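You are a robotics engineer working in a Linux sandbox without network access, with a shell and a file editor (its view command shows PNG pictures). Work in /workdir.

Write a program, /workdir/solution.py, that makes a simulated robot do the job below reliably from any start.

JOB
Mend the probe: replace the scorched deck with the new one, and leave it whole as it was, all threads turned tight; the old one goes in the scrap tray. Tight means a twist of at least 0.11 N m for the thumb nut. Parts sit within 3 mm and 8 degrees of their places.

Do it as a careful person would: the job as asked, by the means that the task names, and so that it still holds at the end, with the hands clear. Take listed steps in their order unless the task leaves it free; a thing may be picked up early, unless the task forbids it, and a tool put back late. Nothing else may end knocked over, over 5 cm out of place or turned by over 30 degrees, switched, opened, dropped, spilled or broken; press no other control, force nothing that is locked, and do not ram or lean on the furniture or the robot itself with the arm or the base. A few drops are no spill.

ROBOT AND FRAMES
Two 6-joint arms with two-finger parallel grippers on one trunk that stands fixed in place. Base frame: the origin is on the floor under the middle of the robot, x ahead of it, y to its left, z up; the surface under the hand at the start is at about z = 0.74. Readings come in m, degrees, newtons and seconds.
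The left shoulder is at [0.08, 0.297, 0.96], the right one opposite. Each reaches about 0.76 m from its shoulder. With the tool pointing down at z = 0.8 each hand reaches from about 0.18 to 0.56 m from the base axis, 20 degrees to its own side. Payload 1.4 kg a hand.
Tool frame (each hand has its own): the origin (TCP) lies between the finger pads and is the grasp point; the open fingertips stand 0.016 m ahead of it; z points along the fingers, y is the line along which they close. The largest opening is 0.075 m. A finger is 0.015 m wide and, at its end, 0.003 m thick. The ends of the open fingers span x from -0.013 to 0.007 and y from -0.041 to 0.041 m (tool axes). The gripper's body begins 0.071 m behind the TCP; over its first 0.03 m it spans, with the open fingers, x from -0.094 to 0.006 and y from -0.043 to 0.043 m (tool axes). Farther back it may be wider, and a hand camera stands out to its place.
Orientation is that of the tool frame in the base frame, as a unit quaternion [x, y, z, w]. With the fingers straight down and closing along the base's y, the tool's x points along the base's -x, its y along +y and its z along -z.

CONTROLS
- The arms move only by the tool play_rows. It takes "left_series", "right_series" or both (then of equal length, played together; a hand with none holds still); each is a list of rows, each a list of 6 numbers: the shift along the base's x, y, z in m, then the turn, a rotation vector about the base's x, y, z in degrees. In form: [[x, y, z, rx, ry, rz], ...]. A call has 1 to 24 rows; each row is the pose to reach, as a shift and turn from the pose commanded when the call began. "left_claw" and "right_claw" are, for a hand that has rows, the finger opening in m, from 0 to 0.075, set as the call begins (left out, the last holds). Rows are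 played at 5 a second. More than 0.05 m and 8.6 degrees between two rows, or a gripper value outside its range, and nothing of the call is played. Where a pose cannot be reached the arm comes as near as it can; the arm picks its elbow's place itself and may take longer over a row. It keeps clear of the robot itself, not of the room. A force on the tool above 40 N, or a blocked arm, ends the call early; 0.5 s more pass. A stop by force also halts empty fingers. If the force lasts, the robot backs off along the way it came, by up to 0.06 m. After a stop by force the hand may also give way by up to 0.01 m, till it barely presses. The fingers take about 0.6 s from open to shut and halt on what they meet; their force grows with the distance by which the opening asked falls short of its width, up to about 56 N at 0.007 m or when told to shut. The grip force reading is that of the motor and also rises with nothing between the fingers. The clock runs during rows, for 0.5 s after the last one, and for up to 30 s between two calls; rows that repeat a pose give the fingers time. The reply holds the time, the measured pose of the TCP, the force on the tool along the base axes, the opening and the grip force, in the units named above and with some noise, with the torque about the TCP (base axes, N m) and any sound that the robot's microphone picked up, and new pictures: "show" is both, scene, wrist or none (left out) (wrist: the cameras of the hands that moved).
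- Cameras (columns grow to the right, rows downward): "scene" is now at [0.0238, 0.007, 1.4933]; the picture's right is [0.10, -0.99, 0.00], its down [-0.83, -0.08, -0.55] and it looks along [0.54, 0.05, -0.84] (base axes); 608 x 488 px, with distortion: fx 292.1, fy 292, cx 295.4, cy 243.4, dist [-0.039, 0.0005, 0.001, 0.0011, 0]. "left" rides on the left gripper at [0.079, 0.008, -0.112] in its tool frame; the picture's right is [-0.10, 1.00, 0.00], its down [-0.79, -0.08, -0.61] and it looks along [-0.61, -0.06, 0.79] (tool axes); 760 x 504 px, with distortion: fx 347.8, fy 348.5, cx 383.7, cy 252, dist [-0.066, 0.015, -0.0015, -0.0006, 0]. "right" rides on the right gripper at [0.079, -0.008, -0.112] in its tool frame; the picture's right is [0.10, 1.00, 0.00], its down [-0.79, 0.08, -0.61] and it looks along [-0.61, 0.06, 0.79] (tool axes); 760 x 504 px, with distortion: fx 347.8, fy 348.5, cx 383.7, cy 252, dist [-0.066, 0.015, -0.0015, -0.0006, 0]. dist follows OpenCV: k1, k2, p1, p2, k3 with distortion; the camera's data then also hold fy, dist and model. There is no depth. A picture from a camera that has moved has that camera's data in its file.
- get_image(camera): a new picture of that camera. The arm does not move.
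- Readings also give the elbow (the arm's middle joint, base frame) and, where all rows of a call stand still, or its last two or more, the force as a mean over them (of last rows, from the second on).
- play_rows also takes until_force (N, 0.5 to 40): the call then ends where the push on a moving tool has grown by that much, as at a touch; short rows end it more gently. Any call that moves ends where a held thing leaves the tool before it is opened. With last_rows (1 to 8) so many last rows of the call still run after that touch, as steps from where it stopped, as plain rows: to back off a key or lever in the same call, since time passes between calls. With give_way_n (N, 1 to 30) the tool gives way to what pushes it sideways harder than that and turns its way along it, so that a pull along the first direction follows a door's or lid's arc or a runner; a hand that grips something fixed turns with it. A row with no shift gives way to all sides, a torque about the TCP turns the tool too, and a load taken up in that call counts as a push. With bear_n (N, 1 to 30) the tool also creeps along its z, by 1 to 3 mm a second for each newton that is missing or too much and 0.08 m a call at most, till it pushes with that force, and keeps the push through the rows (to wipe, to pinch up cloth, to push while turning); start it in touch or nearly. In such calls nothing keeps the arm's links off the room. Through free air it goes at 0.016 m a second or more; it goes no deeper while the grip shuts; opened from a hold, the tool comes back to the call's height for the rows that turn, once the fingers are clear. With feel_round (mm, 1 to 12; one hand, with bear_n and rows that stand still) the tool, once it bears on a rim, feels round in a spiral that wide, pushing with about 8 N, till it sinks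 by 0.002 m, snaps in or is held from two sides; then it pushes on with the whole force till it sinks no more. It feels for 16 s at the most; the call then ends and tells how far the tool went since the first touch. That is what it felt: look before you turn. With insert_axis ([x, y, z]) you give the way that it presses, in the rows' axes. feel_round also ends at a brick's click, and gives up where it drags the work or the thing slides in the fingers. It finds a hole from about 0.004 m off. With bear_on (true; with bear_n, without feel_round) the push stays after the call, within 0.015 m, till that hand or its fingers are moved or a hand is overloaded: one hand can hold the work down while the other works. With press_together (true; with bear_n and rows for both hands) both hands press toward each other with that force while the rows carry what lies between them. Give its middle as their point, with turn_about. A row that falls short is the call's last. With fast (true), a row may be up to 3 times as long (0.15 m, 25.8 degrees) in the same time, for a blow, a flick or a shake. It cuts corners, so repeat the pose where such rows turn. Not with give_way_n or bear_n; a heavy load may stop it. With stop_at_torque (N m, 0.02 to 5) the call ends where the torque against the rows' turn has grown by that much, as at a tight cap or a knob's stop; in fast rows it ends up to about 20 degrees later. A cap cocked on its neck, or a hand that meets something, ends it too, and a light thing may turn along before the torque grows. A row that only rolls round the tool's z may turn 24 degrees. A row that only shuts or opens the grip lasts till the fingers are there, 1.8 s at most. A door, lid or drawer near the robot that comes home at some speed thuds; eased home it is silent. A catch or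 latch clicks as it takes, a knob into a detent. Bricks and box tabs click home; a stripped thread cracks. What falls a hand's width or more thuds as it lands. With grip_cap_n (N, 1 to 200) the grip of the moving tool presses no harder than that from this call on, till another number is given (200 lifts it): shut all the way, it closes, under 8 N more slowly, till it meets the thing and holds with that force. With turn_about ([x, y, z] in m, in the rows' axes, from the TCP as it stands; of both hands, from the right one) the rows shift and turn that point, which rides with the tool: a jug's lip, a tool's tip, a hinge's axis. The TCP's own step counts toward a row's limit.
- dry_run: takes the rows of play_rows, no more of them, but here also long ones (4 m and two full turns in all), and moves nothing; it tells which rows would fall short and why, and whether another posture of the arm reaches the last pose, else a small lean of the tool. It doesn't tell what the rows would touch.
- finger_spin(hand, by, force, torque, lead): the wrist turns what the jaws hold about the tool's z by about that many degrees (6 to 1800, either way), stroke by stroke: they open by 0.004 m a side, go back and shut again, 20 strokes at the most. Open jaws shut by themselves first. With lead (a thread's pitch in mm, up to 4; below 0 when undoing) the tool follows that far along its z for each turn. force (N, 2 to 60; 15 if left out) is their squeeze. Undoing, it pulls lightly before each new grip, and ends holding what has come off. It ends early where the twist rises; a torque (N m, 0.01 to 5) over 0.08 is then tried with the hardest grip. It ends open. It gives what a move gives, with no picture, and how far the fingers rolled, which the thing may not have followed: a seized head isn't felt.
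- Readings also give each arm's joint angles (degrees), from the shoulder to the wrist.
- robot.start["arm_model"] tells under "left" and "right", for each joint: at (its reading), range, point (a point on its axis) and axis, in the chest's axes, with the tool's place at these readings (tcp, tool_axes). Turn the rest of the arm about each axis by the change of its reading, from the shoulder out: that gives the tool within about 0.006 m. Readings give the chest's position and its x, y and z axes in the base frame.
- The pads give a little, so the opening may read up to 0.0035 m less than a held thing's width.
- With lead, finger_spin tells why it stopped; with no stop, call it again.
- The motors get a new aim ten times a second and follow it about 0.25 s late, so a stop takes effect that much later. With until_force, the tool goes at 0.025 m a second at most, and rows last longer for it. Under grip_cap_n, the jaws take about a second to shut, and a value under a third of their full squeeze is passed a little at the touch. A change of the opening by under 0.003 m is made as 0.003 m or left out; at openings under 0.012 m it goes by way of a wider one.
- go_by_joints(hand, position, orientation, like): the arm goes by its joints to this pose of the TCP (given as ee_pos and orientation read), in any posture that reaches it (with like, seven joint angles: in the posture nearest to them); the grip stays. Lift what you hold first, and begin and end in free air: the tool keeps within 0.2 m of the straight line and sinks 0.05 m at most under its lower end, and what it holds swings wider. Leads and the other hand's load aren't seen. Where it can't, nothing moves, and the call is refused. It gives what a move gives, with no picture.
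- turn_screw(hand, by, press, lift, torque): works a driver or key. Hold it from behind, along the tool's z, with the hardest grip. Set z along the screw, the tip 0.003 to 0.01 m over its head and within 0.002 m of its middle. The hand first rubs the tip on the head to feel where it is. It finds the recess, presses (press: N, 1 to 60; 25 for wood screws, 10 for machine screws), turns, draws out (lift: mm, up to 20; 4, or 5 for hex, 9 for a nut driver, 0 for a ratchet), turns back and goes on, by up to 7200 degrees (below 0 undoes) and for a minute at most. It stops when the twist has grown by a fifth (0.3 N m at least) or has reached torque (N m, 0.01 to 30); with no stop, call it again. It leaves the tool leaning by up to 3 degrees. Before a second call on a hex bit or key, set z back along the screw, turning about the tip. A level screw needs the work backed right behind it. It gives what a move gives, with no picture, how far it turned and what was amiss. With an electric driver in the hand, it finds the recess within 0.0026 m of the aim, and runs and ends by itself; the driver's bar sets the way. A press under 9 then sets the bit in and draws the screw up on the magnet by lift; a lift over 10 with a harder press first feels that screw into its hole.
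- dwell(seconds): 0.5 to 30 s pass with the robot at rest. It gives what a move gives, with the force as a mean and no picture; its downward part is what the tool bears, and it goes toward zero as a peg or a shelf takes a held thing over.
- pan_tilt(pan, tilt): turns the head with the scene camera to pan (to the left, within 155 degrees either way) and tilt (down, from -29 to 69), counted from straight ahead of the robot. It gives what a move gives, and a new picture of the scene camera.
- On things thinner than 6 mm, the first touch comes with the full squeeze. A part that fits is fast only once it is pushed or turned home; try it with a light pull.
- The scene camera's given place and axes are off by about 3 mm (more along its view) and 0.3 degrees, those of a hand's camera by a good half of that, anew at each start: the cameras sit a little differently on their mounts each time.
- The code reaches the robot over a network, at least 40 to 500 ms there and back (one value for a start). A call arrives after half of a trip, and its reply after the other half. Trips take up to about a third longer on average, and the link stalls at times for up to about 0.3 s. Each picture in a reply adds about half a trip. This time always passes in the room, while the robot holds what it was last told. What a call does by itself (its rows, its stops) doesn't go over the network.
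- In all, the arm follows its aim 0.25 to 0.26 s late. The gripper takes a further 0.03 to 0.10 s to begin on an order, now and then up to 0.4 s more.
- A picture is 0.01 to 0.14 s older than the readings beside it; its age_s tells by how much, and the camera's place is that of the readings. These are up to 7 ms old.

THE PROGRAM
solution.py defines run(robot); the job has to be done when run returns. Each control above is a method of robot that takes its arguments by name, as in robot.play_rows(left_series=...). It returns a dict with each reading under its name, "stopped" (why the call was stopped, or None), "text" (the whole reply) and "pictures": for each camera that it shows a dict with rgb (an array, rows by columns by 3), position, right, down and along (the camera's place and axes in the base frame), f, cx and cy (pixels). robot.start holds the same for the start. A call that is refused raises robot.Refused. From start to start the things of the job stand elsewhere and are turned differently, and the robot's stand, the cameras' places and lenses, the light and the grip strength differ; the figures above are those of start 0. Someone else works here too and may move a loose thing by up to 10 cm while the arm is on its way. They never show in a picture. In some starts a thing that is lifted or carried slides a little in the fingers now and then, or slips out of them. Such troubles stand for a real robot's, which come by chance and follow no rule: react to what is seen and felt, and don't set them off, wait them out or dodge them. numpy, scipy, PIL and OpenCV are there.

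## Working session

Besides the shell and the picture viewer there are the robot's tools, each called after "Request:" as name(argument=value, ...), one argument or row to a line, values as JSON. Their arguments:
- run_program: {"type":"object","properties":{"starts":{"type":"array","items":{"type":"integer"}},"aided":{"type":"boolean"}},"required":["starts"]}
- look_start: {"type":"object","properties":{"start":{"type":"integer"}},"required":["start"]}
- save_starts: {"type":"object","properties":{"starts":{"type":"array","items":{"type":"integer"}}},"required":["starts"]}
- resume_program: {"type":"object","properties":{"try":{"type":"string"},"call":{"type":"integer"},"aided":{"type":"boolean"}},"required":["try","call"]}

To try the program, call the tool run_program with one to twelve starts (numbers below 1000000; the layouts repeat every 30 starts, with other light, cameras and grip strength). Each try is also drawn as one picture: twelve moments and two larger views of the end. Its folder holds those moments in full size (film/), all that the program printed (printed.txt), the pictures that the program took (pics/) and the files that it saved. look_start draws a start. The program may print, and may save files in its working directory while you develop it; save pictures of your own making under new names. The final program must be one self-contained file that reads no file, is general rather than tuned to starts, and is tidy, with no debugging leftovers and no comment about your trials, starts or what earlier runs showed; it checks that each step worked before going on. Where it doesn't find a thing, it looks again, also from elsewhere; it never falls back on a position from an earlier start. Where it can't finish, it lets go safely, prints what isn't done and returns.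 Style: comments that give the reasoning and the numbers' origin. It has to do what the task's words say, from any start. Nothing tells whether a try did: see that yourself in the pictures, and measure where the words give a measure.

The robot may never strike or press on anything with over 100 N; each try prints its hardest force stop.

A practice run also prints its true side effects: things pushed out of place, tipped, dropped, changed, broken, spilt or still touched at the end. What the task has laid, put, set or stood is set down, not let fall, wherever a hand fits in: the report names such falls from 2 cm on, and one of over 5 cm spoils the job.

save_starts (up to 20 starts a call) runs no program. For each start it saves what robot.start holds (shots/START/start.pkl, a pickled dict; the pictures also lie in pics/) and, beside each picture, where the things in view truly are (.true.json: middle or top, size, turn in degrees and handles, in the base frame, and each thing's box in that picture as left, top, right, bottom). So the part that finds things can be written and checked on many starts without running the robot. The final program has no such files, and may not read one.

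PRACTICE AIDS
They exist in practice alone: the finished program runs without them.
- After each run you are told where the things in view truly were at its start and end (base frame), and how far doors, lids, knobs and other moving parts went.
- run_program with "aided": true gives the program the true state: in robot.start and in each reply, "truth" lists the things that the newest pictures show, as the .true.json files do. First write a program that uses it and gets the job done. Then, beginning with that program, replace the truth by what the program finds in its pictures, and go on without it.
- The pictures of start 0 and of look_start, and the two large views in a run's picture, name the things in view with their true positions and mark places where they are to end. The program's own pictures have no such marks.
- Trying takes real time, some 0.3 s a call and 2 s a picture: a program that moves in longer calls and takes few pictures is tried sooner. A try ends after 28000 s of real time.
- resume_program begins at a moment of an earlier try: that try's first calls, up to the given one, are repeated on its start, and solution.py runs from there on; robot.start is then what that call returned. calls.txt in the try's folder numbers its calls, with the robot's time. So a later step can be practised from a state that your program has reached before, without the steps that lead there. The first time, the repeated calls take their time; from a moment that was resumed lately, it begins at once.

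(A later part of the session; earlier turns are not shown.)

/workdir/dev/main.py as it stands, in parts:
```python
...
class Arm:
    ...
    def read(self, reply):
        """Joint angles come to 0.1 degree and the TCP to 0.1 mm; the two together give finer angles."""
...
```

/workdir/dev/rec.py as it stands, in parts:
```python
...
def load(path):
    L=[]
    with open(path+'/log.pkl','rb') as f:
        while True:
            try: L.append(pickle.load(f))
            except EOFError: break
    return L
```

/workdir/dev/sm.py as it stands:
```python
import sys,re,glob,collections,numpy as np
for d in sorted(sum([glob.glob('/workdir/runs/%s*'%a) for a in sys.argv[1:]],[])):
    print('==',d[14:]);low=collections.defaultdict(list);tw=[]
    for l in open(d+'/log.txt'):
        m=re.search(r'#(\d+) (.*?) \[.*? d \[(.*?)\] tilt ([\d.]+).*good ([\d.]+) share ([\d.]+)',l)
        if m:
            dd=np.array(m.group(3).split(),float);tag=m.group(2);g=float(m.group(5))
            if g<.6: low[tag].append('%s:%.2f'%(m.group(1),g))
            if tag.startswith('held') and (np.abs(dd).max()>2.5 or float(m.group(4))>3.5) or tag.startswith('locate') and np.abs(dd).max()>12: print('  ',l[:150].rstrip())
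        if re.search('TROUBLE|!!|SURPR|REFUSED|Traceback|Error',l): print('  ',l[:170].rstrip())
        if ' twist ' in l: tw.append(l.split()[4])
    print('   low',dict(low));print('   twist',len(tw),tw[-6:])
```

Request:
run_program(
  starts=[11,12,14,15,17,18,20,21],
  aided=true,
)

```text
start 11: the program ran to its end; ended at 822 s after 413 calls; force stops 0; side effects: none; picture: runs/029_start11/film.png
truly, at the start (base frame, m): probe base middle [0.498, 0.262, 0.802], turned -56.0 degrees; new deck middle [0.396, 0.298, 0.749], turned 33.0 degrees; camera deck middle [0.498, 0.262, 0.797], turned -56.0 degrees; compass deck middle [0.498, 0.262, 0.815], turned -56.0 degrees; radio deck middle [0.498, 0.262, 0.833], turned -56.0 degrees; probe shell middle [0.498, 0.262, 0.806], turned -56.0 degrees; probe lid middle [0.498, 0.262, 0.847], turned -56.0 degrees; thumb nut middle [0.498, 0.262, 0.859], turned -56.0 degrees; scorched deck middle [0.498, 0.262, 0.779], turned -56.0 degrees; scrap tray top [0.55, 0.06, 0.744], turned -90.0 degrees; main spar middle [0.54, 0.547, 0.759], turned 0.0 degrees; rear spar middle [0.54, 0.583, 0.758], turned 0.0 degrees; scrap tray middle [0.55, 0.06, 0.752], turned -90.0 degrees; spar rest middle [0.54, 0.565, 0.747], turned 0.0 degrees; servo rib middle [0.468, 0.644, 0.761], turned -90.0 degrees; wing rib middle [0.467, 0.697, 0.76], turned -90.0 degrees
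truly, at the end (base frame, m): probe base middle [0.502, 0.25, 0.802], turned 72.0 degrees; new deck middle [0.502, 0.249, 0.779], turned 71.0 degrees; camera deck middle [0.502, 0.249, 0.797], turned 70.0 degrees; compass deck middle [0.502, 0.249, 0.815], turned 70.0 degrees; radio deck middle [0.502, 0.249, 0.833], turned 71.0 degrees; probe shell middle [0.501, 0.25, 0.806], turned 72.0 degrees; probe lid middle [0.501, 0.25, 0.847], turned 72.0 degrees; thumb nut middle [0.502, 0.25, 0.859], turned -26.0 degrees; scorched deck middle [0.546, 0.06, 0.753], turned -31.0 degrees; scrap tray top [0.55, 0.06, 0.744], turned -90.0 degrees; main spar middle [0.54, 0.547, 0.759], turned 0.0 degrees; servo rib middle [0.468, 0.644, 0.761], turned -90.0 degrees; rear spar middle [0.54, 0.583, 0.758], turned 0.0 degrees; wing rib middle [0.467, 0.697, 0.76], turned -90.0 degrees; spar rest middle [0.54, 0.565, 0.747], turned 0.0 degrees; rib holder middle [0.472, 0.705, 0.748], turned -90.0 degrees
Trouble: the fingers may have caught the shell too
Trouble: the new deck is not where it was
Done t 815.1 wall 1448

start 12: the program ran to its end; ended at 809 s after 407 calls; force stops 0; side effects: none; picture: runs/029_start12/film.png
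truly, at the start (base frame, m): probe base middle [0.542, 0.29, 0.802], turned -44.0 degrees; new deck middle [0.361, 0.133, 0.749], turned -140.0 degrees; camera deck middle [0.542, 0.29, 0.797], turned -44.0 degrees; compass deck middle [0.542, 0.29, 0.815], turned -44.0 degrees; radio deck middle [0.542, 0.29, 0.833], turned -44.0 degrees; probe shell middle [0.542, 0.29, 0.806], turned -44.0 degrees; probe lid middle [0.542, 0.29, 0.847], turned -44.0 degrees; thumb nut middle [0.542, 0.29, 0.859], turned -44.0 degrees; scorched deck middle [0.542, 0.29, 0.779], turned -44.0 degrees; scrap tray top [0.544, 0.084, 0.744], turned 51.0 degrees; scrap tray middle [0.544, 0.084, 0.752], turned 51.0 degrees
truly, at the end (base frame, m): probe base middle [0.55, 0.302, 0.802], turned 35.0 degrees; new deck middle [0.549, 0.302, 0.779], turned 35.0 degrees; camera deck middle [0.549, 0.302, 0.797], turned 34.0 degrees; compass deck middle [0.549, 0.302, 0.815], turned 33.0 degrees; radio deck middle [0.549, 0.302, 0.833], turned 33.0 degrees; probe shell middle [0.549, 0.302, 0.806], turned 34.0 degrees; probe lid middle [0.549, 0.302, 0.847], turned 34.0 degrees; thumb nut middle [0.55, 0.302, 0.859], turned -116.0 degrees; scorched deck middle [0.542, 0.086, 0.753], turned -65.0 degrees; scrap tray top [0.544, 0.084, 0.744], turned 51.0 degrees; servo rib middle [0.518, 0.644, 0.761], turned -90.0 degrees; main spar middle [0.59, 0.547, 0.759], turned 0.0 degrees; rear spar middle [0.59, 0.583, 0.758], turned 0.0 degrees; wing rib middle [0.517, 0.697, 0.76], turned -90.0 degrees; spar rest middle [0.59, 0.565, 0.747], turned 0.0 degrees; rib holder middle [0.522, 0.705, 0.748], turned -90.0 degrees
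Done t 802.1 wall 1400

start 14: the program ran to its end; ended at 1009 s after 497 calls; force stops 0; side effects: none; picture: runs/029_start14/film.png
truly, at the start (base frame, m): probe base middle [0.521, 0.164, 0.802], turned -34.0 degrees; new deck middle [0.419, 0.236, 0.749], turned -148.0 degrees; camera deck middle [0.521, 0.164, 0.797], turned -34.0 degrees; compass deck middle [0.521, 0.164, 0.815], turned -34.0 degrees; radio deck middle [0.521, 0.164, 0.833], turned -34.0 degrees; probe shell middle [0.521, 0.164, 0.806], turned -34.0 degrees; probe lid middle [0.521, 0.164, 0.847], turned -34.0 degrees; thumb nut middle [0.521, 0.164, 0.859], turned -34.0 degrees; scorched deck middle [0.521, 0.164, 0.779], turned -34.0 degrees; scrap tray top [0.55, 0.01, 0.744], turned -90.0 degrees; main spar middle [0.54, 0.497, 0.759], turned 0.0 degrees; scrap tray middle [0.55, 0.01, 0.752], turned -90.0 degrees; rear spar middle [0.54, 0.533, 0.758], turned 0.0 degrees; spar rest middle [0.54, 0.515, 0.747], turned 0.0 degrees; servo rib middle [0.468, 0.594, 0.761], turned -90.0 degrees
truly, at the end (base frame, m): probe base middle [0.511, 0.168, 0.802], turned 29.0 degrees; new deck middle [0.511, 0.169, 0.779], turned 29.0 degrees; camera deck middle [0.511, 0.169, 0.797], turned 30.0 degrees; compass deck middle [0.511, 0.169, 0.815], turned 30.0 degrees; radio deck middle [0.511, 0.169, 0.833], turned 29.0 degrees; probe shell middle [0.51, 0.169, 0.806], turned 29.0 degrees; probe lid middle [0.511, 0.168, 0.847], turned 29.0 degrees; thumb nut middle [0.511, 0.168, 0.859], turned 168.0 degrees; scorched deck middle [0.549, 0.01, 0.753], turned -8.0 degrees; scrap tray top [0.55, 0.01, 0.744], turned -90.0 degrees; servo rib middle [0.468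, 0.594, 0.761], turned -90.0 degrees; rear spar middle [0.54, 0.533, 0.758], turned 0.0 degrees; main spar middle [0.54, 0.497, 0.759], turned 0.0 degrees; wing rib middle [0.467, 0.647, 0.76], turned -90.0 degrees; wing rib middle [0.472, 0.684, 0.762], turned -90.0 degrees; rib holder middle [0.472, 0.655, 0.748], turned -90.0 degrees
Trouble: the new deck is not where it was
Trouble: the shell sticks
Done t 1001.5 wall 1577

start 15: the program ran to its end; ended at 792 s after 440 calls; force stops 0; side effects: none; picture: runs/029_start15/film.png
truly, at the start (base frame, m): probe base middle [0.528, 0.197, 0.802], turned -122.0 degrees; new deck middle [0.656, 0.177, 0.749], turned -179.0 degrees; camera deck middle [0.528, 0.197, 0.797], turned -122.0 degrees; compass deck middle [0.528, 0.197, 0.815], turned -122.0 degrees; radio deck middle [0.528, 0.197, 0.833], turned -122.0 degrees; probe shell middle [0.528, 0.197, 0.806], turned -122.0 degrees; probe lid middle [0.528, 0.197, 0.847], turned -122.0 degrees; thumb nut middle [0.528, 0.197, 0.859], turned -122.0 degrees; scorched deck middle [0.528, 0.197, 0.779], turned -122.0 degrees; scrap tray top [0.607, -0.002, 0.744], turned 81.0 degrees; scrap tray middle [0.607, -0.002, 0.752], turned 81.0 degrees
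truly, at the end (base frame, m): probe base middle [0.518, 0.201, 0.802], turned -93.0 degrees; new deck middle [0.518, 0.202, 0.779], turned -93.0 degrees; camera deck middle [0.518, 0.201, 0.797], turned -93.0 degrees; compass deck middle [0.518, 0.201, 0.815], turned -93.0 degrees; radio deck middle [0.518, 0.201, 0.833], turned -92.0 degrees; probe shell middle [0.518, 0.201, 0.806], turned -87.0 degrees; probe lid middle [0.518, 0.201, 0.847], turned -92.0 degrees; thumb nut middle [0.518, 0.201, 0.859], turned 59.0 degrees; scorched deck middle [0.603, -0.002, 0.753], turned -120.0 degrees; scrap tray top [0.607, -0.002, 0.744], turned 81.0 degrees; servo rib middle [0.618, 0.544, 0.761], turned -90.0 degrees; wing rib middle [0.617, 0.597, 0.76], turned -90.0 degrees
Trouble: the new deck is not where it was
Trouble: the left arm was stopped: stopped in row 6 (left hand): the held thing left the tool; the commanded pose is now the measured one
Done t 786.2 wall 1272

start 17: the program ran to its end; ended at 684 s after 334 calls; force stops 0; side effects: none; picture: runs/029_start17/film.png
truly, at the start (base frame, m): probe base middle [0.484, 0.071, 0.802], turned -142.0 degrees; new deck middle [0.411, -0.03, 0.749], turned 57.0 degrees; camera deck middle [0.484, 0.071, 0.797], turned -142.0 degrees; compass deck middle [0.484, 0.071, 0.815], turned -142.0 degrees; radio deck middle [0.484, 0.071, 0.833], turned -142.0 degrees; probe shell middle [0.484, 0.071, 0.806], turned -142.0 degrees; probe lid middle [0.484, 0.071, 0.847], turned -142.0 degrees; thumb nut middle [0.484, 0.071, 0.859], turned -142.0 degrees; scorched deck middle [0.484, 0.071, 0.779], turned -142.0 degrees; scrap tray top [0.55, -0.09, 0.744], turned -90.0 degrees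; scrap tray middle [0.55, -0.09, 0.752], turned -90.0 degrees; main spar middle [0.54, 0.397, 0.759], turned 0.0 degrees; rear spar middle [0.54, 0.433, 0.758], turned 0.0 degrees
truly, at the end (base frame, m): probe base middle [0.306, 0.171, 0.802], turned -137.0 degrees; new deck middle [0.306, 0.171, 0.779], turned -141.0 degrees; camera deck middle [0.306, 0.171, 0.797], turned -137.0 degrees; compass deck middle [0.306, 0.171, 0.815], turned -134.0 degrees; radio deck middle [0.306, 0.171, 0.833], turned -137.0 degrees; probe shell middle [0.429, 0.144, 0.769], turned 146.0 degrees; probe lid middle [0.315, 0.049, 0.745], turned -154.0 degrees; thumb nut middle [0.256, 0.066, 0.747], turned 52.0 degrees; scorched deck middle [0.544, -0.093, 0.753], turned 178.0 degrees; scrap tray top [0.55, -0.09, 0.744], turned -90.0 degrees; servo rib middle [0.468, 0.494, 0.761], turned -90.0 degrees; wing rib middle [0.467, 0.547, 0.76], turned -90.0 degrees; wing rib middle [0.472, 0.584, 0.762], turned -90.0 degrees; rib holder middle [0.472, 0.555, 0.748], turned -90.0 degrees; wing rib middle [0.464, 0.621, 0.759], turned -90.0 degrees; rear spar middle [0.54, 0.433, 0.758], turned 0.0 degrees
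Trouble: the scorched deck is not where it was
Trouble: the left arm was stopped: stopped in row 5 (left hand): the held thing left the tool; the commanded pose is now the measured one
Trouble: the shell is nowhere to be seen standing on the table
Trouble: the shell is not where it was
Trouble: the shell is nowhere to be seen standing on the table
Trouble: the shell is not where it was
Trouble: the shell is nowhere to be seen standing on the table
Not done 18 put on the shell the shell is nowhere to be seen standing on the table

start 18: the program ran to its end; ended at 741 s after 415 calls; force stops 0; side effects: none; picture: runs/029_start18/film.png
truly, at the start (base frame, m): probe base middle [0.502, 0.207, 0.802], turned -169.0 degrees; new deck middle [0.477, -0.035, 0.749], turned 117.0 degrees; camera deck middle [0.502, 0.207, 0.797], turned -169.0 degrees; compass deck middle [0.502, 0.207, 0.815], turned -169.0 degrees; radio deck middle [0.502, 0.207, 0.833], turned -169.0 degrees; probe shell middle [0.502, 0.207, 0.806], turned -169.0 degrees; probe lid middle [0.502, 0.207, 0.847], turned -169.0 degrees; thumb nut middle [0.502, 0.207, 0.859], turned -169.0 degrees; scorched deck middle [0.502, 0.207, 0.779], turned -169.0 degrees; scrap tray top [0.643, 0.065, 0.744], turned 109.0 degrees; servo rib middle [0.568, 0.494, 0.761], turned -90.0 degrees; main spar middle [0.64, 0.397, 0.759], turned 0.0 degrees; rear spar middle [0.64, 0.433, 0.758], turned 0.0 degrees; wing rib middle [0.567, 0.547, 0.76], turned -90.0 degrees; scrap tray middle [0.643, 0.065, 0.752], turned 109.0 degrees
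truly, at the end (base frame, m): probe base middle [0.506, 0.206, 0.802], turned -129.0 degrees; new deck middle [0.507, 0.206, 0.779], turned -129.0 degrees; camera deck middle [0.507, 0.206, 0.797], turned -129.0 degrees; compass deck middle [0.507, 0.206, 0.815], turned -129.0 degrees; radio deck middle [0.507, 0.206, 0.833], turned -129.0 degrees; probe shell middle [0.506, 0.207, 0.806], turned -128.0 degrees; probe lid middle [0.506, 0.206, 0.847], turned -129.0 degrees; thumb nut middle [0.506, 0.206, 0.859], turned 14.0 degrees; scorched deck middle [0.642, 0.065, 0.753], turned -109.0 degrees; scrap tray top [0.643, 0.065, 0.744], turned 109.0 degrees; servo rib middle [0.568, 0.494, 0.761], turned -90.0 degrees; wing rib middle [0.567, 0.547, 0.76], turned -90.0 degrees; wing rib middle [0.572, 0.584, 0.762], turned -90.0 degrees; wing rib middle [0.564, 0.621, 0.759], turned -90.0 degrees; rib holder middle [0.572, 0.555, 0.748], turned -90.0 degrees; rear spar middle [0.64, 0.433, 0.758], turned 0.0 degrees
Done t 734.9 wall 1246

start 20: the program ran to its end; ended at 862 s after 430 calls; force stops 0; side effects: none; picture: runs/029_start20/film.png
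truly, at the start (base frame, m): probe base middle [0.5, 0.32, 0.802], turned -167.0 degrees; new deck middle [0.39, -0.023, 0.749], turned 34.0 degrees; camera deck middle [0.5, 0.32, 0.797], turned -167.0 degrees; compass deck middle [0.5, 0.32, 0.815], turned -167.0 degrees; radio deck middle [0.5, 0.32, 0.833], turned -167.0 degrees; probe shell middle [0.5, 0.32, 0.806], turned -167.0 degrees; probe lid middle [0.5, 0.32, 0.847], turned -167.0 degrees; thumb nut middle [0.5, 0.32, 0.859], turned -167.0 degrees; scorched deck middle [0.5, 0.32, 0.779], turned -167.0 degrees; scrap tray top [0.55, 0.01, 0.744], turned -90.0 degrees; scrap tray middle [0.55, 0.01, 0.752], turned -90.0 degrees; main spar middle [0.54, 0.497, 0.759], turned 0.0 degrees; rear spar middle [0.54, 0.533, 0.758], turned 0.0 degrees; servo rib middle [0.468, 0.594, 0.761], turned -90.0 degrees; spar rest middle [0.54, 0.515, 0.747], turned 0.0 degrees; wing rib middle [0.467, 0.647, 0.76], turned -90.0 degrees
truly, at the end (base frame, m): probe base middle [0.487, 0.318, 0.802], turned -71.0 degrees; new deck middle [0.487, 0.318, 0.779], turned -71.0 degrees; camera deck middle [0.487, 0.318, 0.797], turned -72.0 degrees; compass deck middle [0.487, 0.318, 0.815], turned -71.0 degrees; radio deck middle [0.487, 0.318, 0.833], turned -71.0 degrees; probe shell middle [0.487, 0.318, 0.806], turned -71.0 degrees; probe lid middle [0.487, 0.319, 0.847], turned -71.0 degrees; thumb nut middle [0.487, 0.318, 0.859], turned 43.0 degrees; scorched deck middle [0.549, 0.009, 0.753], turned -172.0 degrees; scrap tray top [0.55, 0.01, 0.744], turned -90.0 degrees; servo rib middle [0.468, 0.594, 0.761], turned -90.0 degrees; rear spar middle [0.54, 0.533, 0.758], turned 0.0 degrees; main spar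 middle [0.54, 0.497, 0.759], turned 0.0 degrees; wing rib middle [0.467, 0.647, 0.76], turned -90.0 degrees; wing rib middle [0.472, 0.684, 0.762], turned -90.0 degrees; rib holder middle [0.472, 0.655, 0.748], turned -90.0 degrees
Trouble: [0.51 0.32 0.89] is out of the left arm's reach
Trouble: the left arm was stopped: stopped in row 10 (left hand): the held thing left the tool; the commanded pose is now the measured one
Trouble: the scorched deck is not where it was
Done t 855.2 wall 1399

start 21: the program ran to its end; ended at 841 s after 419 calls; force stops 0; side effects: none; picture: runs/029_start21/film.png
truly, at the start (base frame, m): probe base middle [0.481, 0.22, 0.802], turned -109.0 degrees; new deck middle [0.378, 0.015, 0.749], turned -132.0 degrees; camera deck middle [0.481, 0.22, 0.797], turned -109.0 degrees; compass deck middle [0.481, 0.22, 0.815], turned -109.0 degrees; radio deck middle [0.481, 0.22, 0.833], turned -109.0 degrees; probe shell middle [0.481, 0.22, 0.806], turned -109.0 degrees; probe lid middle [0.481, 0.22, 0.847], turned -109.0 degrees; thumb nut middle [0.481, 0.22, 0.859], turned -109.0 degrees; scorched deck middle [0.481, 0.22, 0.779], turned -109.0 degrees; scrap tray top [0.521, 0.04, 0.744], turned 63.0 degrees; scrap tray middle [0.521, 0.04, 0.752], turned 63.0 degrees; main spar middle [0.54, 0.397, 0.759], turned 0.0 degrees; rear spar middle [0.54, 0.433, 0.758], turned 0.0 degrees; servo rib middle [0.468, 0.494, 0.761], turned -90.0 degrees; spar rest middle [0.54, 0.415, 0.747], turned 0.0 degrees; wing rib middle [0.467, 0.547, 0.76], turned -90.0 degrees
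truly, at the end (base frame, m): probe base middle [0.475, 0.217, 0.802], turned -12.0 degrees; new deck middle [0.475, 0.217, 0.779], turned -12.0 degrees; camera deck middle [0.475, 0.217, 0.797], turned -13.0 degrees; compass deck middle [0.475, 0.217, 0.815], turned -13.0 degrees; radio deck middle [0.475, 0.217, 0.833], turned -13.0 degrees; probe shell middle [0.474, 0.217, 0.806], turned -12.0 degrees; probe lid middle [0.475, 0.217, 0.847], turned -10.0 degrees; thumb nut middle [0.475, 0.217, 0.859], turned 123.0 degrees; scorched deck middle [0.517, 0.041, 0.753], turned -126.0 degrees; scrap tray top [0.521, 0.04, 0.744], turned 63.0 degrees; servo rib middle [0.468, 0.494, 0.761], turned -90.0 degrees; wing rib middle [0.467, 0.547, 0.76], turned -90.0 degrees; wing rib middle [0.471, 0.584, 0.762], turned -90.0 degrees; rib holder middle [0.472, 0.555, 0.748], turned -90.0 degrees; rear spar middle [0.54, 0.433, 0.758], turned 0.0 degrees; wing rib middle [0.463, 0.621, 0.759], turned -90.0 degrees
Done t 832.9 wall 1402
```

```bash
cd /workdir && python3 dev/sm.py 029 | cut -c1-175
```

```text
== 029_start11
   [76 205] TROUBLE the fingers may have caught the shell too
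   [178 395] TROUBLE the new deck is not where it was
   [181 401]     #162 locate new deck [385.7 399.2 739.8] d [-13.3 106.4  -0.2] tilt 0.1 yaw -0 good 0.97 share 1.00 | true err [-6.  8. -0.] yaw -34 til
   low {'held shell': ['76:0.55', '219:0.57', '222:0.51', '224:0.53', '226:0.53'], 'locate new deck': ['160:0.00', '161:0.00']}
   twist 37 ['0.105', '0.130', '0.180', '0.150', '0.200', '0.210']
== 029_start12
   [15 29]     #8 held probe [342.6 304.5 747.4] d [ 3.5 -0.   0.1] tilt 0.3 yaw 0 good 0.72 share 0.92 | true err [-9. -2.  2.] yaw 44 tilt 1
   [164 363]     #149 locate scrap tray [533.4  79.  744.5] d [-16.2  -9.3   4.5] tilt 0.7 yaw 51 good 0.93 share 0.74 | true err [-11.  -5.   4.] yaw -0
   [170 375]     #154 locate new deck [347.6 129.  740.1] d [-16.9  -7.8   0.1] tilt 0.3 yaw 0 good 0.97 share 1.00 | true err [-13.  -4.   0.] yaw 140 t
   low {}
   twist 35 ['0.095', '0.130', '0.150', '0.180', '0.175', '0.215']
== 029_start14
   [12 27]     #6 held probe [302.4 140.6 747.2] d [ 5.4 -1.7 -0.1] tilt 0.8 yaw -0 good 0.84 share 0.91 | true err [ 6. -4.  0.] yaw 33 tilt 1
   [169 392]     #148 locate new deck [445.7 278.2 737.5] d [28.  42.6 -2.5] tilt 0.2 yaw -0 good 0.25 share 1.00 | true err [-11. -19.  -3.] yaw 149 til
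   [169 392] TROUBLE the new deck is not where it was
   [172 399]     #150 locate new deck [470.2 307.9 739.5] d [52.4 72.3 -0.5] tilt 0.0 yaw 0 good 0.95 share 0.75 | true err [ 6. -0. -0.] yaw 149 tilt 0
   [314 648]     #232 held shell [297.9 146.  837.4] d [-2.9  1.   1.6] tilt 2.1 yaw 0 good 0.53 share 0.78 | true err [ 2. -3.  2.] yaw 30 tilt 0
   [341 691]     #250 held shell [300.5 143.8 839.5] d [ 0.4 -0.4  5.3] tilt 3.9 yaw 0 good 0.54 share 0.76 | true err [ 7. -3.  7.] yaw 30 tilt 3
   [351 708] TROUBLE the shell sticks
   [354 713]     #252 held shell [302.7 142.3 879.9] d [ 1.9 -1.9 -3.1] tilt 0.8 yaw 0 good 0.63 share 0.78 | true err [ 6. -4.  1.] yaw 30 tilt 1
   low {'held shell': ['68:0.58', '229:0.54', '232:0.53', '234:0.50', '236:0.58', '238:0.50', '240:0.55', '242:0.56', '244:0.52', '246:0.50', '248:0.46', '250:0.54'], 'locate 
   twist 26 ['0.090', '0.095', '0.160', '0.165', '0.210', '0.220']
== 029_start15
   [12 23]     #6 held probe [345.2 261.4 746.8] d [ 5.2 -0.8  0. ] tilt 0.7 yaw 0 good 0.89 share 0.91 | true err [ 5.  2. -0.] yaw 122 tilt 1
   [23 53]     #12 locate new deck [647.3 172.4 740.5] d [-12.2 -10.8   0.5] tilt 0.2 yaw 0 good 0.98 share 1.00 | true err [36. 21.  1.] yaw 179 tilt 0
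   [25 57] TROUBLE the new deck is not where it was
   [29 64]     #16 locate new deck [581.6 130.3 739.2] d [-65.6 -42.2  -0.9] tilt 0.0 yaw 0 good 0.96 share 1.00 | true err [ 6.  0. -1.] yaw 178 tilt 0
   [104 233]    !! ['stopped in row 6 (left hand): the held thing left the tool; the commanded pose is now the measured one'] stopped in row 6 (left hand): the held thing le
   [104 233] TROUBLE the left arm was stopped: stopped in row 6 (left hand): the held thing left the tool; the commanded pose is now the measured one
   [135 280]     #105 held radio deck [484.6 320.2 758.5] d [ 0.6  0.1 -2.7] tilt 1.0 yaw -18 good 0.89 share 0.81 | true err [4. 5. 0.] yaw 91 tilt 2
   low {'locate new deck': ['14:0.08', '15:0.05'], 'locate nut': ['61:0.50'], 'held shell': ['76:0.56', '84:0.53', '86:0.55', '233:0.58', '234:0.59', '236:0.55', '238:0.55'], 
   twist 25 ['0.100', '0.105', '0.135', '0.140', '0.165', '0.225']
== 029_start17
   [26 45]     #8 held probe [314.2 172.1 746.4] d [ 3.5 -1.6 -0.2] tilt 0.1 yaw -0 good 0.85 share 0.91 | true err [ 5.  3. -1.] yaw 143 tilt 0
   [187 401]     #151 locate scorched deck [298.8 -64.7 715.7] d [-36.3  -7.6 -27.1] tilt 4.1 yaw -0 good 0.21 share 0.73 | true err [ 26.  31. -24.] yaw
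   [187 401] TROUBLE the scorched deck is not where it was
   [190 406]     #152 locate scorched deck [301.1 -61.3 713.4] d [-33.9  -4.3 -29.3] tilt 2.2 yaw -0 good 0.32 share 1.00 | true err [ 28.  35. -27.] yaw
   [190 406]     #153 locate scorched deck [276.  -81.1 739.9] d [-59.  -24.   -2.8] tilt 2.9 yaw -0 good 0.85 share 1.00 | true err [ 3. 15. -0.] yaw 93
   [200 428]     #164 held scorched deck [540.5 -99.  777.3] d [ 0.5  0.1 -0.5] tilt 3.8 yaw -92 good 0.80 share 0.83 | true err [-3.  8.  6.] yaw 90 til
   [200 428]     #165 locate scrap tray [546.1 -81.5 747.7] d [-10.4  13.6   7.7] tilt 1.7 yaw 90 good 0.85 share 0.78 | true err [-4.  8.  8.] yaw 180 t
   [201 430]     #167 locate scrap tray [528.7 -85.2 733.1] d [-17.4  -3.7 -14.6] tilt 1.7 yaw 90 good 0.84 share 0.69 | true err [-21.   5.  -7.] yaw -1
   [310 620]    !! ['stopped in row 5 (left hand): the held thing left the tool; the commanded pose is now the measured one'] stopped in row 5 (left hand): the held thing le
   [310 620] TROUBLE the left arm was stopped: stopped in row 5 (left hand): the held thing left the tool; the commanded pose is now the measured one
   [315 627]     #240 locate shell [404.6 149.2 741. ] d [11.4 54.5  1. ] tilt 0.2 yaw 0 good 0.33 share 0.85 | true err [-24.   5.   7.] yaw -146 tilt 9
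   [315 627]     #241 locate shell [405.1 149.6 740.8] d [11.9 54.9  0.8] tilt 0.5 yaw -0 good 0.35 share 0.84 | true err [-24.   6.   7.] yaw -146 tilt
   [316 630]     #242 locate shell [394.8 115.1 739.8] d [ 1.6 20.4 -0.2] tilt 0.1 yaw -0 good 0.22 share 1.00 | true err [-34. -29.   6.] yaw -146 tilt
   [316 630]     #243 locate shell [424.4 143.  739.9] d [31.2 48.3 -0.1] tilt 0.2 yaw -0 good 0.26 share 1.00 | true err [-5. -1.  6.] yaw -146 tilt 90
   [317 636]     #245 locate shell [429.7 169.2 741.2] d [36.5 74.5  1.2] tilt 0.2 yaw -0 good 0.24 share 1.00 | true err [ 1. 25.  7.] yaw -146 tilt 90
   [317 636] TROUBLE the shell is nowhere to be seen standing on the table
   [319 641]     #246 locate shell [410.5 139.3 739. ] d [17.4 44.5 -1. ] tilt 0.5 yaw -0 good 0.21 share 0.95 | true err [-18.  -5.   5.] yaw -146 tilt
   [319 641] TROUBLE the shell is not where it was
   [322 646]     #247 locate shell [404.3 148.  740.6] d [11.1 53.3  0.6] tilt 0.4 yaw -0 good 0.28 share 0.84 | true err [-25.   4.   7.] yaw -146 tilt
   [322 646]     #248 locate shell [404.3 149.6 741.2] d [11.2 54.8  1.2] tilt 0.2 yaw 0 good 0.30 share 0.84 | true err [-25.   6.   7.] yaw -146 tilt 9
   [323 650]     #249 locate shell [395.  115.8 739.6] d [ 1.9 21.  -0.4] tilt 0.1 yaw 0 good 0.26 share 1.00 | true err [-34. -28.   6.] yaw -146 tilt 9
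   [323 650]     #250 locate shell [395.  115.8 739.6] d [ 1.9 21.  -0.4] tilt 0.1 yaw 0 good 0.26 share 1.00 | true err [-34. -28.   6.] yaw -146 tilt 9
   [324 655]     #252 locate shell [431.3 168.6 741.3] d [38.1 73.9  1.3] tilt 0.0 yaw 0 good 0.27 share 1.00 | true err [ 2. 25.  7.] yaw -146 tilt 90
   [324 655] TROUBLE the shell is nowhere to be seen standing on the table
   [326 661]     #253 locate shell [414.6 141.5 739.1] d [21.4 46.8 -0.9] tilt 0.1 yaw -0 good 0.21 share 0.95 | true err [-14.  -2.   5.] yaw -146 tilt
   [326 661] TROUBLE the shell is not where it was
   [329 666]     #254 locate shell [399.6 139.5 740. ] d [ 6.4 44.8  0. ] tilt 0.6 yaw 0 good 0.30 share 0.83 | true err [-29.  -4.   6.] yaw -146 tilt 9
   [329 666]     #255 locate shell [303.4  78.8 739.2] d [-89.8 -15.9  -0.8] tilt 0.2 yaw -0 good 0.35 share 0.69 | true err [-126.  -65.    5.] yaw -146
   [330 670]     #256 locate shell [394.1 115.4 741. ] d [ 1.  20.7  1. ] tilt 0.2 yaw -5 good 0.25 share 1.00 | true err [-35. -29.   7.] yaw -151 tilt
   [330 670]     #257 locate shell [394.1 115.4 741. ] d [ 1.  20.7  1. ] tilt 0.2 yaw -5 good 0.25 share 1.00 | true err [-35. -29.   7.] yaw -151 tilt
   [331 675]     #258 locate shell [389.1 112.2 739.9] d [-4.1 17.5 -0.1] tilt 0.2 yaw 0 good 0.14 share 0.98 | true err [-40. -32.   6.] yaw -146 tilt 9
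   [331 675]     #259 locate shell [430.6 169.6 741.6] d [37.5 74.8  1.6] tilt 0.3 yaw -0 good 0.23 share 1.00 | true err [ 2. 26.  8.] yaw -146 tilt 90
   [331 675] TROUBLE the shell is nowhere to be seen standing on the table
   low {'held shell': ['78:0.58'], 'locate scorched deck': ['151:0.21', '152:0.32'], 'locate shell': ['240:0.33', '241:0.35', '242:0.22', '243:0.26', '244:0.12', '245:0.24', '
   twist 0 []
== 029_start18
   [15 26]     #6 held probe [373.2 252.5 750. ] d [28.9 -6.1  3. ] tilt 12.6 yaw 0 good 0.76 share 0.86 | true err [13. -4.  9.] yaw 171 tilt 13
   low {'held shell': ['76:0.58', '78:0.59', '222:0.58']}
   twist 26 ['0.140', '0.145', '0.105', '0.145', '0.175', '0.235']
== 029_start20
   [6 14]     #1 locate probe [490.1 316.1 739.4] d [-13.5  -7.8  -0.6] tilt 3.8 yaw -0 good 0.92 share 1.00 | true err [-10.  -4.  -1.] yaw 167 tilt 0
   [8 17] TROUBLE [0.51 0.32 0.89] is out of the left arm's reach
   [75 192]    !! ['stopped in row 10 (left hand): the held thing left the tool; the commanded pose is now the measured one'] stopped in row 10 (left hand): the held thing l
   [75 192] TROUBLE the left arm was stopped: stopped in row 10 (left hand): the held thing left the tool; the commanded pose is now the measured one
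   [172 372]     #138 locate scorched deck [369.4 137.7 738.7] d [-39.3 -15.7  -2.7] tilt 0.5 yaw 0 good 0.16 share 0.96 | true err [39.  2. -1.] yaw -16
   [172 372] TROUBLE the scorched deck is not where it was
   [175 377]     #139 locate scorched deck [394.6 153.3 739.7] d [-14.   -0.2  -1.7] tilt 0.0 yaw -100 good 0.13 share 1.00 | true err [65. 17. -0.] yaw
   [175 377]     #140 locate scorched deck [345.  138.1 740.5] d [-63.7 -15.3  -0.9] tilt 0.1 yaw -0 good 0.98 share 1.00 | true err [15.  2.  0.] yaw -1
   [189 410]     #155 locate new deck [404.9 -21.9 741.8] d [13.6 -0.6  1.8] tilt 0.5 yaw -0 good 0.96 share 1.00 | true err [15.  1.  2.] yaw -34 tilt 0
   low {'locate scorched deck': ['138:0.16', '139:0.13'], 'base': ['268:0.59']}
   twist 37 ['0.110', '0.125', '0.135', '0.130', '0.190', '0.230']
== 029_start21
   low {'probe': ['53:0.58'], 'held shell': ['62:0.53', '64:0.55', '216:0.58']}
   twist 36 ['0.130', '0.120', '0.140', '0.160', '0.210', '0.210']
```

```bash
cd /workdir && cat > dev/slips.py <<'E'
import sys,glob,pickle,re,numpy as np
np.set_printoptions(precision=3,suppress=True,linewidth=200)
for d in sorted(glob.glob('/workdir/runs/0*')):
    try: f=open(d+'/calls.pkl','rb');L=open(d+'/log.txt').read().split('\n')
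    except: continue
    C=[]
    while True:
        try: C.append(pickle.load(f))
        except EOFError: break
    for i,(n,name,kw,r) in enumerate(C):
        if r.get('stopped') and 'left the tool' in r['stopped']:
            side='left' if 'left hand' in r['stopped'] else 'right'
            j=i
            while j>0 and C[j][2].get(side+'_claw')!=0.0: j-=1
            sh=[l for l in L if l.startswith('[%d '%C[j][0]) and 'shut' in l]
            st=[l for l in L if 'STEP' in l and int(l[1:].split()[0])<n]
            p0,p1=np.array(C[j][3][side+'_ee_pos']),np.array(r[side+'_ee_pos'])
            print(d[14:],n,st[-1].split('STEP')[1].split('wall')[0] if st else '', '| dt %.1f'%(r['time_s']-C[j][3]['time_s']),'calls',i-j,'from',p0,'d',p1-p0,r['stopped'][:18],'of',len(kw.get(side+'_series',[])))
E
python3 dev/slips.py; grep -n -B3 -A8 "#6 held probe" runs/029_start18/log.txt | cut -c1-170
```

```text
022_start13 215  14 put on the new deck  | dt 58.5 calls 21 from [0.353 0.286 0.757] d [-0.053  0.015  0.236] stopped in row 5 ( of 5
026_start16 189  15 put on the camera deck  | dt 3.7 calls 1 from [ 0.36  -0.201  0.757] d [-0.002 -0.003  0.159] stopped in row 6 ( of 6
026_start16 457  22 tighten the nut  | dt 0.0 calls 0 from [ 0.348 -0.217  0.947] d [0. 0. 0.] stopped in row 4 ( of 8
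027_start4 65  6 take off the nut  | dt 6.9 calls 4 from [0.316 0.178 0.875] d [-0.004 -0.111 -0.054] stopped in row 9 ( of 11
027_start6 163  10 take off the compass deck  | dt 9.9 calls 5 from [0.342 0.27  0.822] d [ 0.161  0.06  -0.047] stopped in row 16  of 16
028_start4 91  8 take off the shell  | dt 5.9 calls 3 from [0.314 0.18  0.835] d [-0.001  0.     0.069] stopped in row 6 ( of 6
028_start9 399  22 tighten the nut  | dt 1.6 calls 1 from [0.317 0.205 0.872] d [-0.     0.001  0.049] stopped in row 5 ( of 10
029_start15 104  8 take off the shell  | dt 3.8 calls 2 from [0.337 0.257 0.833] d [-0.     0.001  0.039] stopped in row 6 ( of 6
029_start17 310  18 put on the shell  | dt 3.0 calls 1 from [0.388 0.093 0.806] d [ 0.001 -0.     0.12 ] stopped in row 5 ( of 6
029_start20 75  6 take off the nut  | dt 7.4 calls 4 from [0.327 0.303 0.875] d [ 0.032 -0.086 -0.1  ] stopped in row 10  of 10
13-[13 22]     #4 held probe [500.2 205.2 740.6] d [-0.1  0.3 -0.1] tilt 0.3 yaw 0 good 0.89 share 0.89 | true err [-2. -3.  1.] yaw 169 tilt 0
14-[13 22] CARRY [350. 260. 740.] -12.020780025261072 [0.   0.   0.01]
15-[14 23]     #5 held probe [499.7 205.  744. ] d [-0.1  0.1  0. ] tilt 0.6 yaw -0 good 0.92 share 0.89 | true err [-4. -2.  1.] yaw 169 tilt 0
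16:[15 26]     #6 held probe [373.2 252.5 750. ] d [28.9 -6.1  3. ] tilt 12.6 yaw 0 good 0.76 share 0.86 | true err [13. -4.  9.] yaw 171 tilt 13
17-[16 27]    down [ 8.94 -4.56  1.45] [-1.9  0.5  5. ]
18-[18 30]     #7 locate probe [366.1 251.8 740.1] d [ 1.1 -0.9 -1.4] tilt 0.5 yaw 0 good 0.75 share 0.96 | true err [-3. -2.  0.] yaw 171 tilt 0
19-[18 30] STEP 3 measure the arm's errors wall 47
20-[19 34]     #8 locate probe [368.7 252.  740. ] d [ 2.2  0.3 -0. ] tilt 0.5 yaw 0 good 0.92 share 0.97 | true err [-0. -2. -0.] yaw 171 tilt 0
21-[21 38]     #9 locate probe [368.3 252.5 739.3] d [ 1.2  0.1 -0.4] tilt 0.1 yaw 0 good 0.87 share 1.00 | true err [-1. -1. -1.] yaw 171 tilt 0
22-[22 41]     #10 locate probe [370.5 252.4 739.5] d [ 2.2 -0.4  0.1] tilt 0.3 yaw 0 good 0.87 share 0.99 | true err [ 2. -2. -0.] yaw 171 tilt 0
23-[23 44]     #11 locate probe [368.  251.4 739.7] d [-0.9 -0.6  0.3] tilt 0.2 yaw 0 good 0.89 share 0.98 | true err [-1. -3. -0.] yaw 171 tilt 0
24-[23 44] CALIBRATED [-0.05 -0.76  0.39  0.16 -0.36  0.35 -0.15 -0.18 -0.7 ]
```

```bash
cd /workdir && awk '/ON shell/,/STEP 19/' runs/029_start14/log.txt | cut -c1-140
```

```text
[306 633] ON shell
[308 638]     #230 held shell [298.  142.6 881.3] d [-0.5  0.2  0.2] tilt 0.9 yaw -0 good 0.60 share 0.78 | true err [ 6. -2.  1.] yaw 31 ti
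[308 638]     #231 probe [301.7 143.7 739.7] d [ 0.5  0.4 -0.3] tilt 0.1 yaw 0 good 0.70 share 1.00 | true err [ 7. -2. -0.] yaw 30 tilt 0
[314 648]     #232 held shell [297.9 146.  837.4] d [-2.9  1.   1.6] tilt 2.1 yaw 0 good 0.53 share 0.78 | true err [ 2. -3.  2.] yaw 30 til
[314 648]     #233 probe [300.9 142.1 739. ] d [-0.8 -1.6 -1. ] tilt 0.2 yaw 0 good 0.67 share 1.00 | true err [ 6. -4. -1.] yaw 30 tilt 0
[314 648]    off [-3.05  3.89  3.38]
[320 658]     #234 held shell [301.8 142.1 836.6] d [-0.   0.1  0. ] tilt 0.1 yaw 0 good 0.50 share 0.78 | true err [ 4. -3.  4.] yaw 30 til
[320 658]     #235 probe [300.5 142.2 740.3] d [-0.5  0.1  0.3] tilt 0.1 yaw -0 good 0.72 share 1.00 | true err [ 5. -4.  0.] yaw 30 tilt 0
[320 658]    off [ 1.28 -0.14  2.58]
[324 664]     #236 held shell [300.1 141.7 836.7] d [ 0.  -0.  -0.1] tilt 0.2 yaw 0 good 0.58 share 0.78 | true err [ 3. -2.  4.] yaw 30 til
[324 664]     #237 probe [300.5 142.6 740.3] d [0.  0.3 0.3] tilt 0.1 yaw 0 good 0.76 share 1.00 | true err [ 5. -3.  0.] yaw 30 tilt 0
[324 664]    off [-0.37 -0.9   2.7 ]
[325 666]    slide 87 [ 0.45 -0.35  8.79] [ 1.5 -1.4 10.2]
[326 667]    slide 104 [-0.53  0.28 -2.47] [ 0.2 -0.1 -1.7]
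[326 667]     #238 held shell [299.4 143.1 841.4] d [ 0.1 -0.  -0.2] tilt 0.7 yaw 0 good 0.50 share 0.78 | true err [ 3. -2.  3.] yaw 30 til
[326 667]     #239 probe [300.8 143.1 740.3] d [0.3 0.5 0.3] tilt 0.1 yaw -0 good 0.73 share 1.00 | true err [ 6. -3.  0.] yaw 30 tilt 0
[328 670]     #240 held shell [300.8 142.7 836.2] d [-0.1  0.   0. ] tilt 0.3 yaw -0 good 0.55 share 0.78 | true err [ 5. -1.  3.] yaw 31 ti
[328 670]     #241 probe [301.5 143.6 740.3] d [0.7 0.6 0.3] tilt 0.2 yaw 0 good 0.74 share 1.00 | true err [ 7. -2.  0.] yaw 30 tilt 0
[328 670]    off [-0.74 -0.87  2.21]
[331 675]     #242 held shell [301.4 143.7 836.2] d [ 0.2 -0.1 -0. ] tilt 0.1 yaw -0 good 0.56 share 0.78 | true err [ 4. -1.  3.] yaw 31 ti
[331 675]     #243 probe [301.3 143.9 740.2] d [-0.2  0.3  0.2] tilt 0.1 yaw 0 good 0.74 share 1.00 | true err [ 6. -2.  0.] yaw 30 tilt 0
[331 675]    off [ 0.11 -0.21  2.18]
[332 677]    slide 87 [ 0.29 -1.    8.62] [ 1.1 -1.4  9.9]
[333 678]    slide 104 [-1.38  0.15 -1.85] [-0.5  0.4 -2.4]
[333 678]     #244 held shell [300.6 144.6 840.2] d [ 1.   0.2 -2. ] tilt 2.8 yaw -0 good 0.52 share 0.79 | true err [ 5. -1.  1.] yaw 30 ti
[333 678]     #245 probe [300.7 143.7 740.3] d [-0.7 -0.3  0.3] tilt 0.2 yaw -0 good 0.73 share 1.00 | true err [ 6. -2.  0.] yaw 30 tilt 0
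[337 684]     #246 held shell [300.9 143.3 835. ] d [ 0.6 -0.4 -0.5] tilt 0.1 yaw -0 good 0.50 share 0.79 | true err [ 7. -4.  1.] yaw 30 ti
[337 684]     #247 probe [301.2 143.2 739.6] d [ 0.5 -0.4 -0.4] tilt 0.0 yaw 0 good 0.77 share 1.00 | true err [ 6. -3. -0.] yaw 30 tilt 0
[337 684]    off [-0.26  0.06  0.98]
[338 686]    slide 87 [-0.5  -0.29  5.84] [ 0.6 -0.3  4.9]
[339 688]    slide 104 [-0.27  0.39 -1.94] [ 0.6 -0.2 -1. ]
[339 688]     #248 held shell [300.4 143.9 842.2] d [-0.3  0.3  0.2] tilt 0.4 yaw -0 good 0.46 share 0.79 | true err [ 6. -3.  2.] yaw 30 ti
[339 688]     #249 probe [300.9 143.8 740.8] d [-0.2  0.6  0.8] tilt 0.4 yaw 0 good 0.78 share 1.00 | true err [ 6. -2.  1.] yaw 30 tilt 0
[341 691]     #250 held shell [300.5 143.8 839.5] d [ 0.4 -0.4  5.3] tilt 3.9 yaw 0 good 0.54 share 0.76 | true err [ 7. -3.  7.] yaw 30 til
[341 691]     #251 probe [301.3 143.6 740.5] d [ 0.4 -0.2  0.5] tilt 0.1 yaw -0 good 0.73 share 1.00 | true err [ 6. -2.  1.] yaw 30 tilt 0
[341 691]    off [-0.73  0.19  5.55]
[342 693]    slide 87 [-0.69  0.46 -0.82] [-2.8  2.5 -0.9]
[343 694]    slide 71 [-0.22 -0.18 -2.03] [ 0.  -0.5  1.3]
[344 696]    slide 57 [-0.56 -0.34  4.38] [-0.2 -0.4  2.5]
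[345 697]    slide 42 [-1.5   1.83  2.44] [ 1.3 -0.4  6.4]
[346 698]    slide 27 [-2.17  0.7  16.42] [ 1.8  0.6 13. ]
[348 702]    slide 27 [-1.8   0.59 15.79] [ 1.5  0.7 12.2]
[350 706]    slide 27 [-1.78  0.31 15.49] [ 0.5  1.2 11.9]
[351 708] TROUBLE the shell sticks
[353 712] ON shell
[354 713]     #252 held shell [302.7 142.3 879.9] d [ 1.9 -1.9 -3.1] tilt 0.8 yaw 0 good 0.63 share 0.78 | true err [ 6. -4.  1.] yaw 30 til
[354 713]     #253 probe [300.8 143.4 740.6] d [-0.5 -0.2  0.6] tilt 0.2 yaw 0 good 0.67 share 1.00 | true err [ 6. -3.  1.] yaw 30 tilt 0
[358 720]     #254 held shell [300.7 143.2 837. ] d [ 0.1 -0.1 -0. ] tilt 0.2 yaw 0 good 0.63 share 0.78 | true err [ 6. -4.  1.] yaw 30 til
[358 720]     #255 probe [300.4 143.  741.5] d [-0.4 -0.4  1.5] tilt 0.3 yaw -0 good 0.63 share 1.00 | true err [ 5. -3.  2.] yaw 30 tilt 0
[358 720]    off [0.25 0.18 3.04]
[359 722]    slide 87 [ 1.02  0.53 -1.3 ] [ 0.  -0.4 -0.1]
[360 723]    slide 71 [ 0.3   0.46 -1.67] [ 0.2  0.  -0.1]
[361 725]    slide 56 [ 0.56  0.75 -1.56] [-0.5  0.8  0.9]
[362 726]    slide 42 [-0.11  0.15 -1.44] [ 1.2 -0.4  2.5]
[363 728]    slide 27 [-0.51  0.35 12.46] [ 1.  -0.5 11.4]
[365 731]    slide 27 [ 0.21 -0.93  3.16] [0.1 1.1 3.9]
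[367 734]     #256 locate shell [299.9 143.  770.9] d [-1.   1.   0.7] tilt 0.1 yaw -0 good 0.72 share 1.00 | true err [ 5. -4.  1.] yaw 30 
[367 734] STEP 19 put on the lid wall 950
```

```bash
cd /workdir && cat dev/t13.py; ls runs/029_start17/pics | tail -14; grep -n "TROUBLE" -A6 runs/022_start13/log.txt | head -20 | cut -c1-170; ls runs/022_start13/pics | tail -30 | tr '\n' ' '
```

```text
import sys;sys.path.insert(0,'/workdir/dev')
from drv import *
ims=[]
for a in sys.argv[1:]:
    run,n=a.split(':');v,tag,guess,pose=load_view('/workdir/runs/%s/v/%03d.pkl'%(run,int(n)))
    im=v.img.copy();im[v.blocked>0]*=[1,.7,.7];c=v.px(guess).round().astype(int)
    im=cv2.warpAffine(im,np.array([[3.,0,210-3*c[0]],[0,3.,210-3*c[1]]]),(420,420),flags=cv2.INTER_CUBIC).clip(0,255).astype(np.uint8)
    cv2.putText(im,a+' '+tag,(3,20),0,.5,(255,255,0),1);ims.append(im)
while len(ims)%3: ims.append(0*ims[0])
cv2.imwrite('/workdir/pics/m.png',np.vstack([np.hstack(ims[i:i+3]) for i in range(0,len(ims),3)])[...,::-1])
368_left.json
368_left.png
369_left.json
369_left.png
370_left.json
370_left.png
372_left.json
372_left.png
376_left.json
376_left.png
377_left.json
377_left.png
378_left.json
378_left.png
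279:[197 443] TROUBLE something lies where the new deck was to go
280-[199 446] PARK new deck left 20 [305. 305. 740.] cost 0.9
281-[200 450]     #176 held new deck [300.2 305.5 838.2] d [ 0.1  0.  -0. ] tilt 0.7 yaw 46 good 0.84 share 0.78 | true err [1. 4. 1.] yaw 87 tilt 1
282-[201 454]    down [-4.49  0.63 73.66] [-0.1  0.2  1.7]
283:[201 454] TROUBLE something lies where the new deck was to go
284-[203 458] PARK new deck left 20 [305. 305. 740.] cost 0.9
285-[204 461]     #177 held new deck [300.7 305.7 837.8] d [ 0.2  0.  -0. ] tilt 0.7 yaw 45 good 0.85 share 0.78 | true err [1. 3. 1.] yaw 86 tilt 1
286-[205 465]    down [-4.31  1.37 74.06] [-0.5 -0.9  1.3]
287:[205 465] TROUBLE something lies where the new deck was to go
288-[207 469] PARK new deck left 20 [305. 305. 740.] cost 0.9
289-[208 472]     #178 held new deck [301.3 306.2 836.1] d [ 0.1  0.  -0. ] tilt 0.9 yaw 45 good 0.86 share 0.78 | true err [0. 3. 1.] yaw 86 tilt 1
290-[209 476]    down [-4.33  1.07 74.05] [0.2 0.3 1. ]
291:[209 476] TROUBLE something lies where the new deck was to go
292-[211 480] PARK new deck left 20 [305. 305. 740.] cost 0.9
293-[212 482]     #179 held new deck [302.2 305.7 838.2] d [ 0.  0. -0.] tilt 0.6 yaw 44 good 0.83 share 0.78 | true err [1. 3. 1.] yaw 84 tilt 1
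294-[213 487]    down [-4.32  0.87 73.48] [-0.2 -0.3  1.4]
295:[213 487] TROUBLE something lies where the new deck was to go
296-[215 491]    !! ['heard: thud', 'stopped in row 5 (left hand): the held thing left the tool; the commanded pose is now the measured one'] stopped in row 5 (left hand)
297-[220 499]     #180 locate new deck [341.3 334.3 744.6] d [  95.5 -123.3    4.6] tilt 0.4 yaw -0 good 0.85 share 1.00 | true err [1. 3. 5.] yaw 45 tilt 180
298-[220 499]     #181 keyed new deck [341.3 334.4 744.8] d [  95.4 -123.3    4.8] tilt 0.7 yaw -136 good 0.78 share 1.00 | true err [1. 3. 5.] yaw -91 tilt 180
216_right.json 216_right.png 218_right.json 218_right.png 219_right.json 219_right.png 223_right.json 223_right.png 226_left.json 226_left.png 228_left.json 228_left.png 229_left.json 229_left.png 232_left.json 232_left.png 233_left.json 233_left.png 235_left.json 235_left.png 239_left.json 239_left.png 244_left.json 244_left.png 248_left.json 248_left.png 253_left.json 253_left.png 261_left.json 261_left.png 
```

```bash
cd /workdir && sed -n 296,320p runs/022_start13/log.txt | cut -c1-150; python3 dev/t13.py 029_start17:243 029_start17:252 029_start17:248 022_start13:180 022_start13:182 029_start17:237; grep -n "#23[5-9]" runs/029_start17/log.txt | cut -c1-100
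```

```text
[215 491]    !! ['heard: thud', 'stopped in row 5 (left hand): the held thing left the tool; the commanded pose is now the measured one'] stopped in r
[220 499]     #180 locate new deck [341.3 334.3 744.6] d [  95.5 -123.3    4.6] tilt 0.4 yaw -0 good 0.85 share 1.00 | true err [1. 3. 5.] yaw 45 tilt
[220 499]     #181 keyed new deck [341.3 334.4 744.8] d [  95.4 -123.3    4.8] tilt 0.7 yaw -136 good 0.78 share 1.00 | true err [1. 3. 5.] yaw -91 ti
381:[303 606]     #235 keyed radio deck [309.1 174.2 824.4] d [-1.   1.   0.7] tilt 0.5 yaw -47 good
384:[305 610]     #236 locate shell [393.1  94.7 740.1] d [-1.  -1.2 -1. ] tilt 0.2 yaw 0 good 0.85 
385:[306 612]     #237 locate shell [392.5  94.1 740.3] d [-0.7 -0.6  0.1] tilt 0.3 yaw -5 good 0.82
386:[308 615]     #238 locate shell [392.8  94.6 740.3] d [0.2 0.5 0. ] tilt 0.2 yaw -5 good 0.78 sh
388:[309 617]     #239 held shell [393.   95.  740.6] d [-0.6 -0.1 -0.5] tilt 0.2 yaw -4 good 0.78 sTraceback (most recent call last):
  File "/workdir/dev/t13.py", line 5, in <module>
    run,n=a.split(':');v,tag,guess,pose=load_view('/workdir/runs/%s/v/%03d.pkl'%(run,int(n)))
                                        ~~~~~~~~~^^^^^^^^^^^^^^^^^^^^^^^^^^^^^^^^^^^^^^^^^^^^
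  File "/workdir/dev/drv.py", line 33, in load_view
    d,tag,guess,pose=pickle.load(gzip.open(path));v=View.__new__(View);v.__dict__.update(d)
                                 ~~~~~~~~~^^^^^^
    binary_file = GzipFile(filename, gz_mode, compresslevel)
    fileobj = self.myfileobj = builtins.open(filename, mode or 'rb')
                               ~~~~~~~~~~~~~^^^^^^^^^^^^^^^^^^^^^^^^
FileNotFoundError: [Errno 2] No such file or directory: '/workdir/runs/022_start13/v/180.pkl'
```

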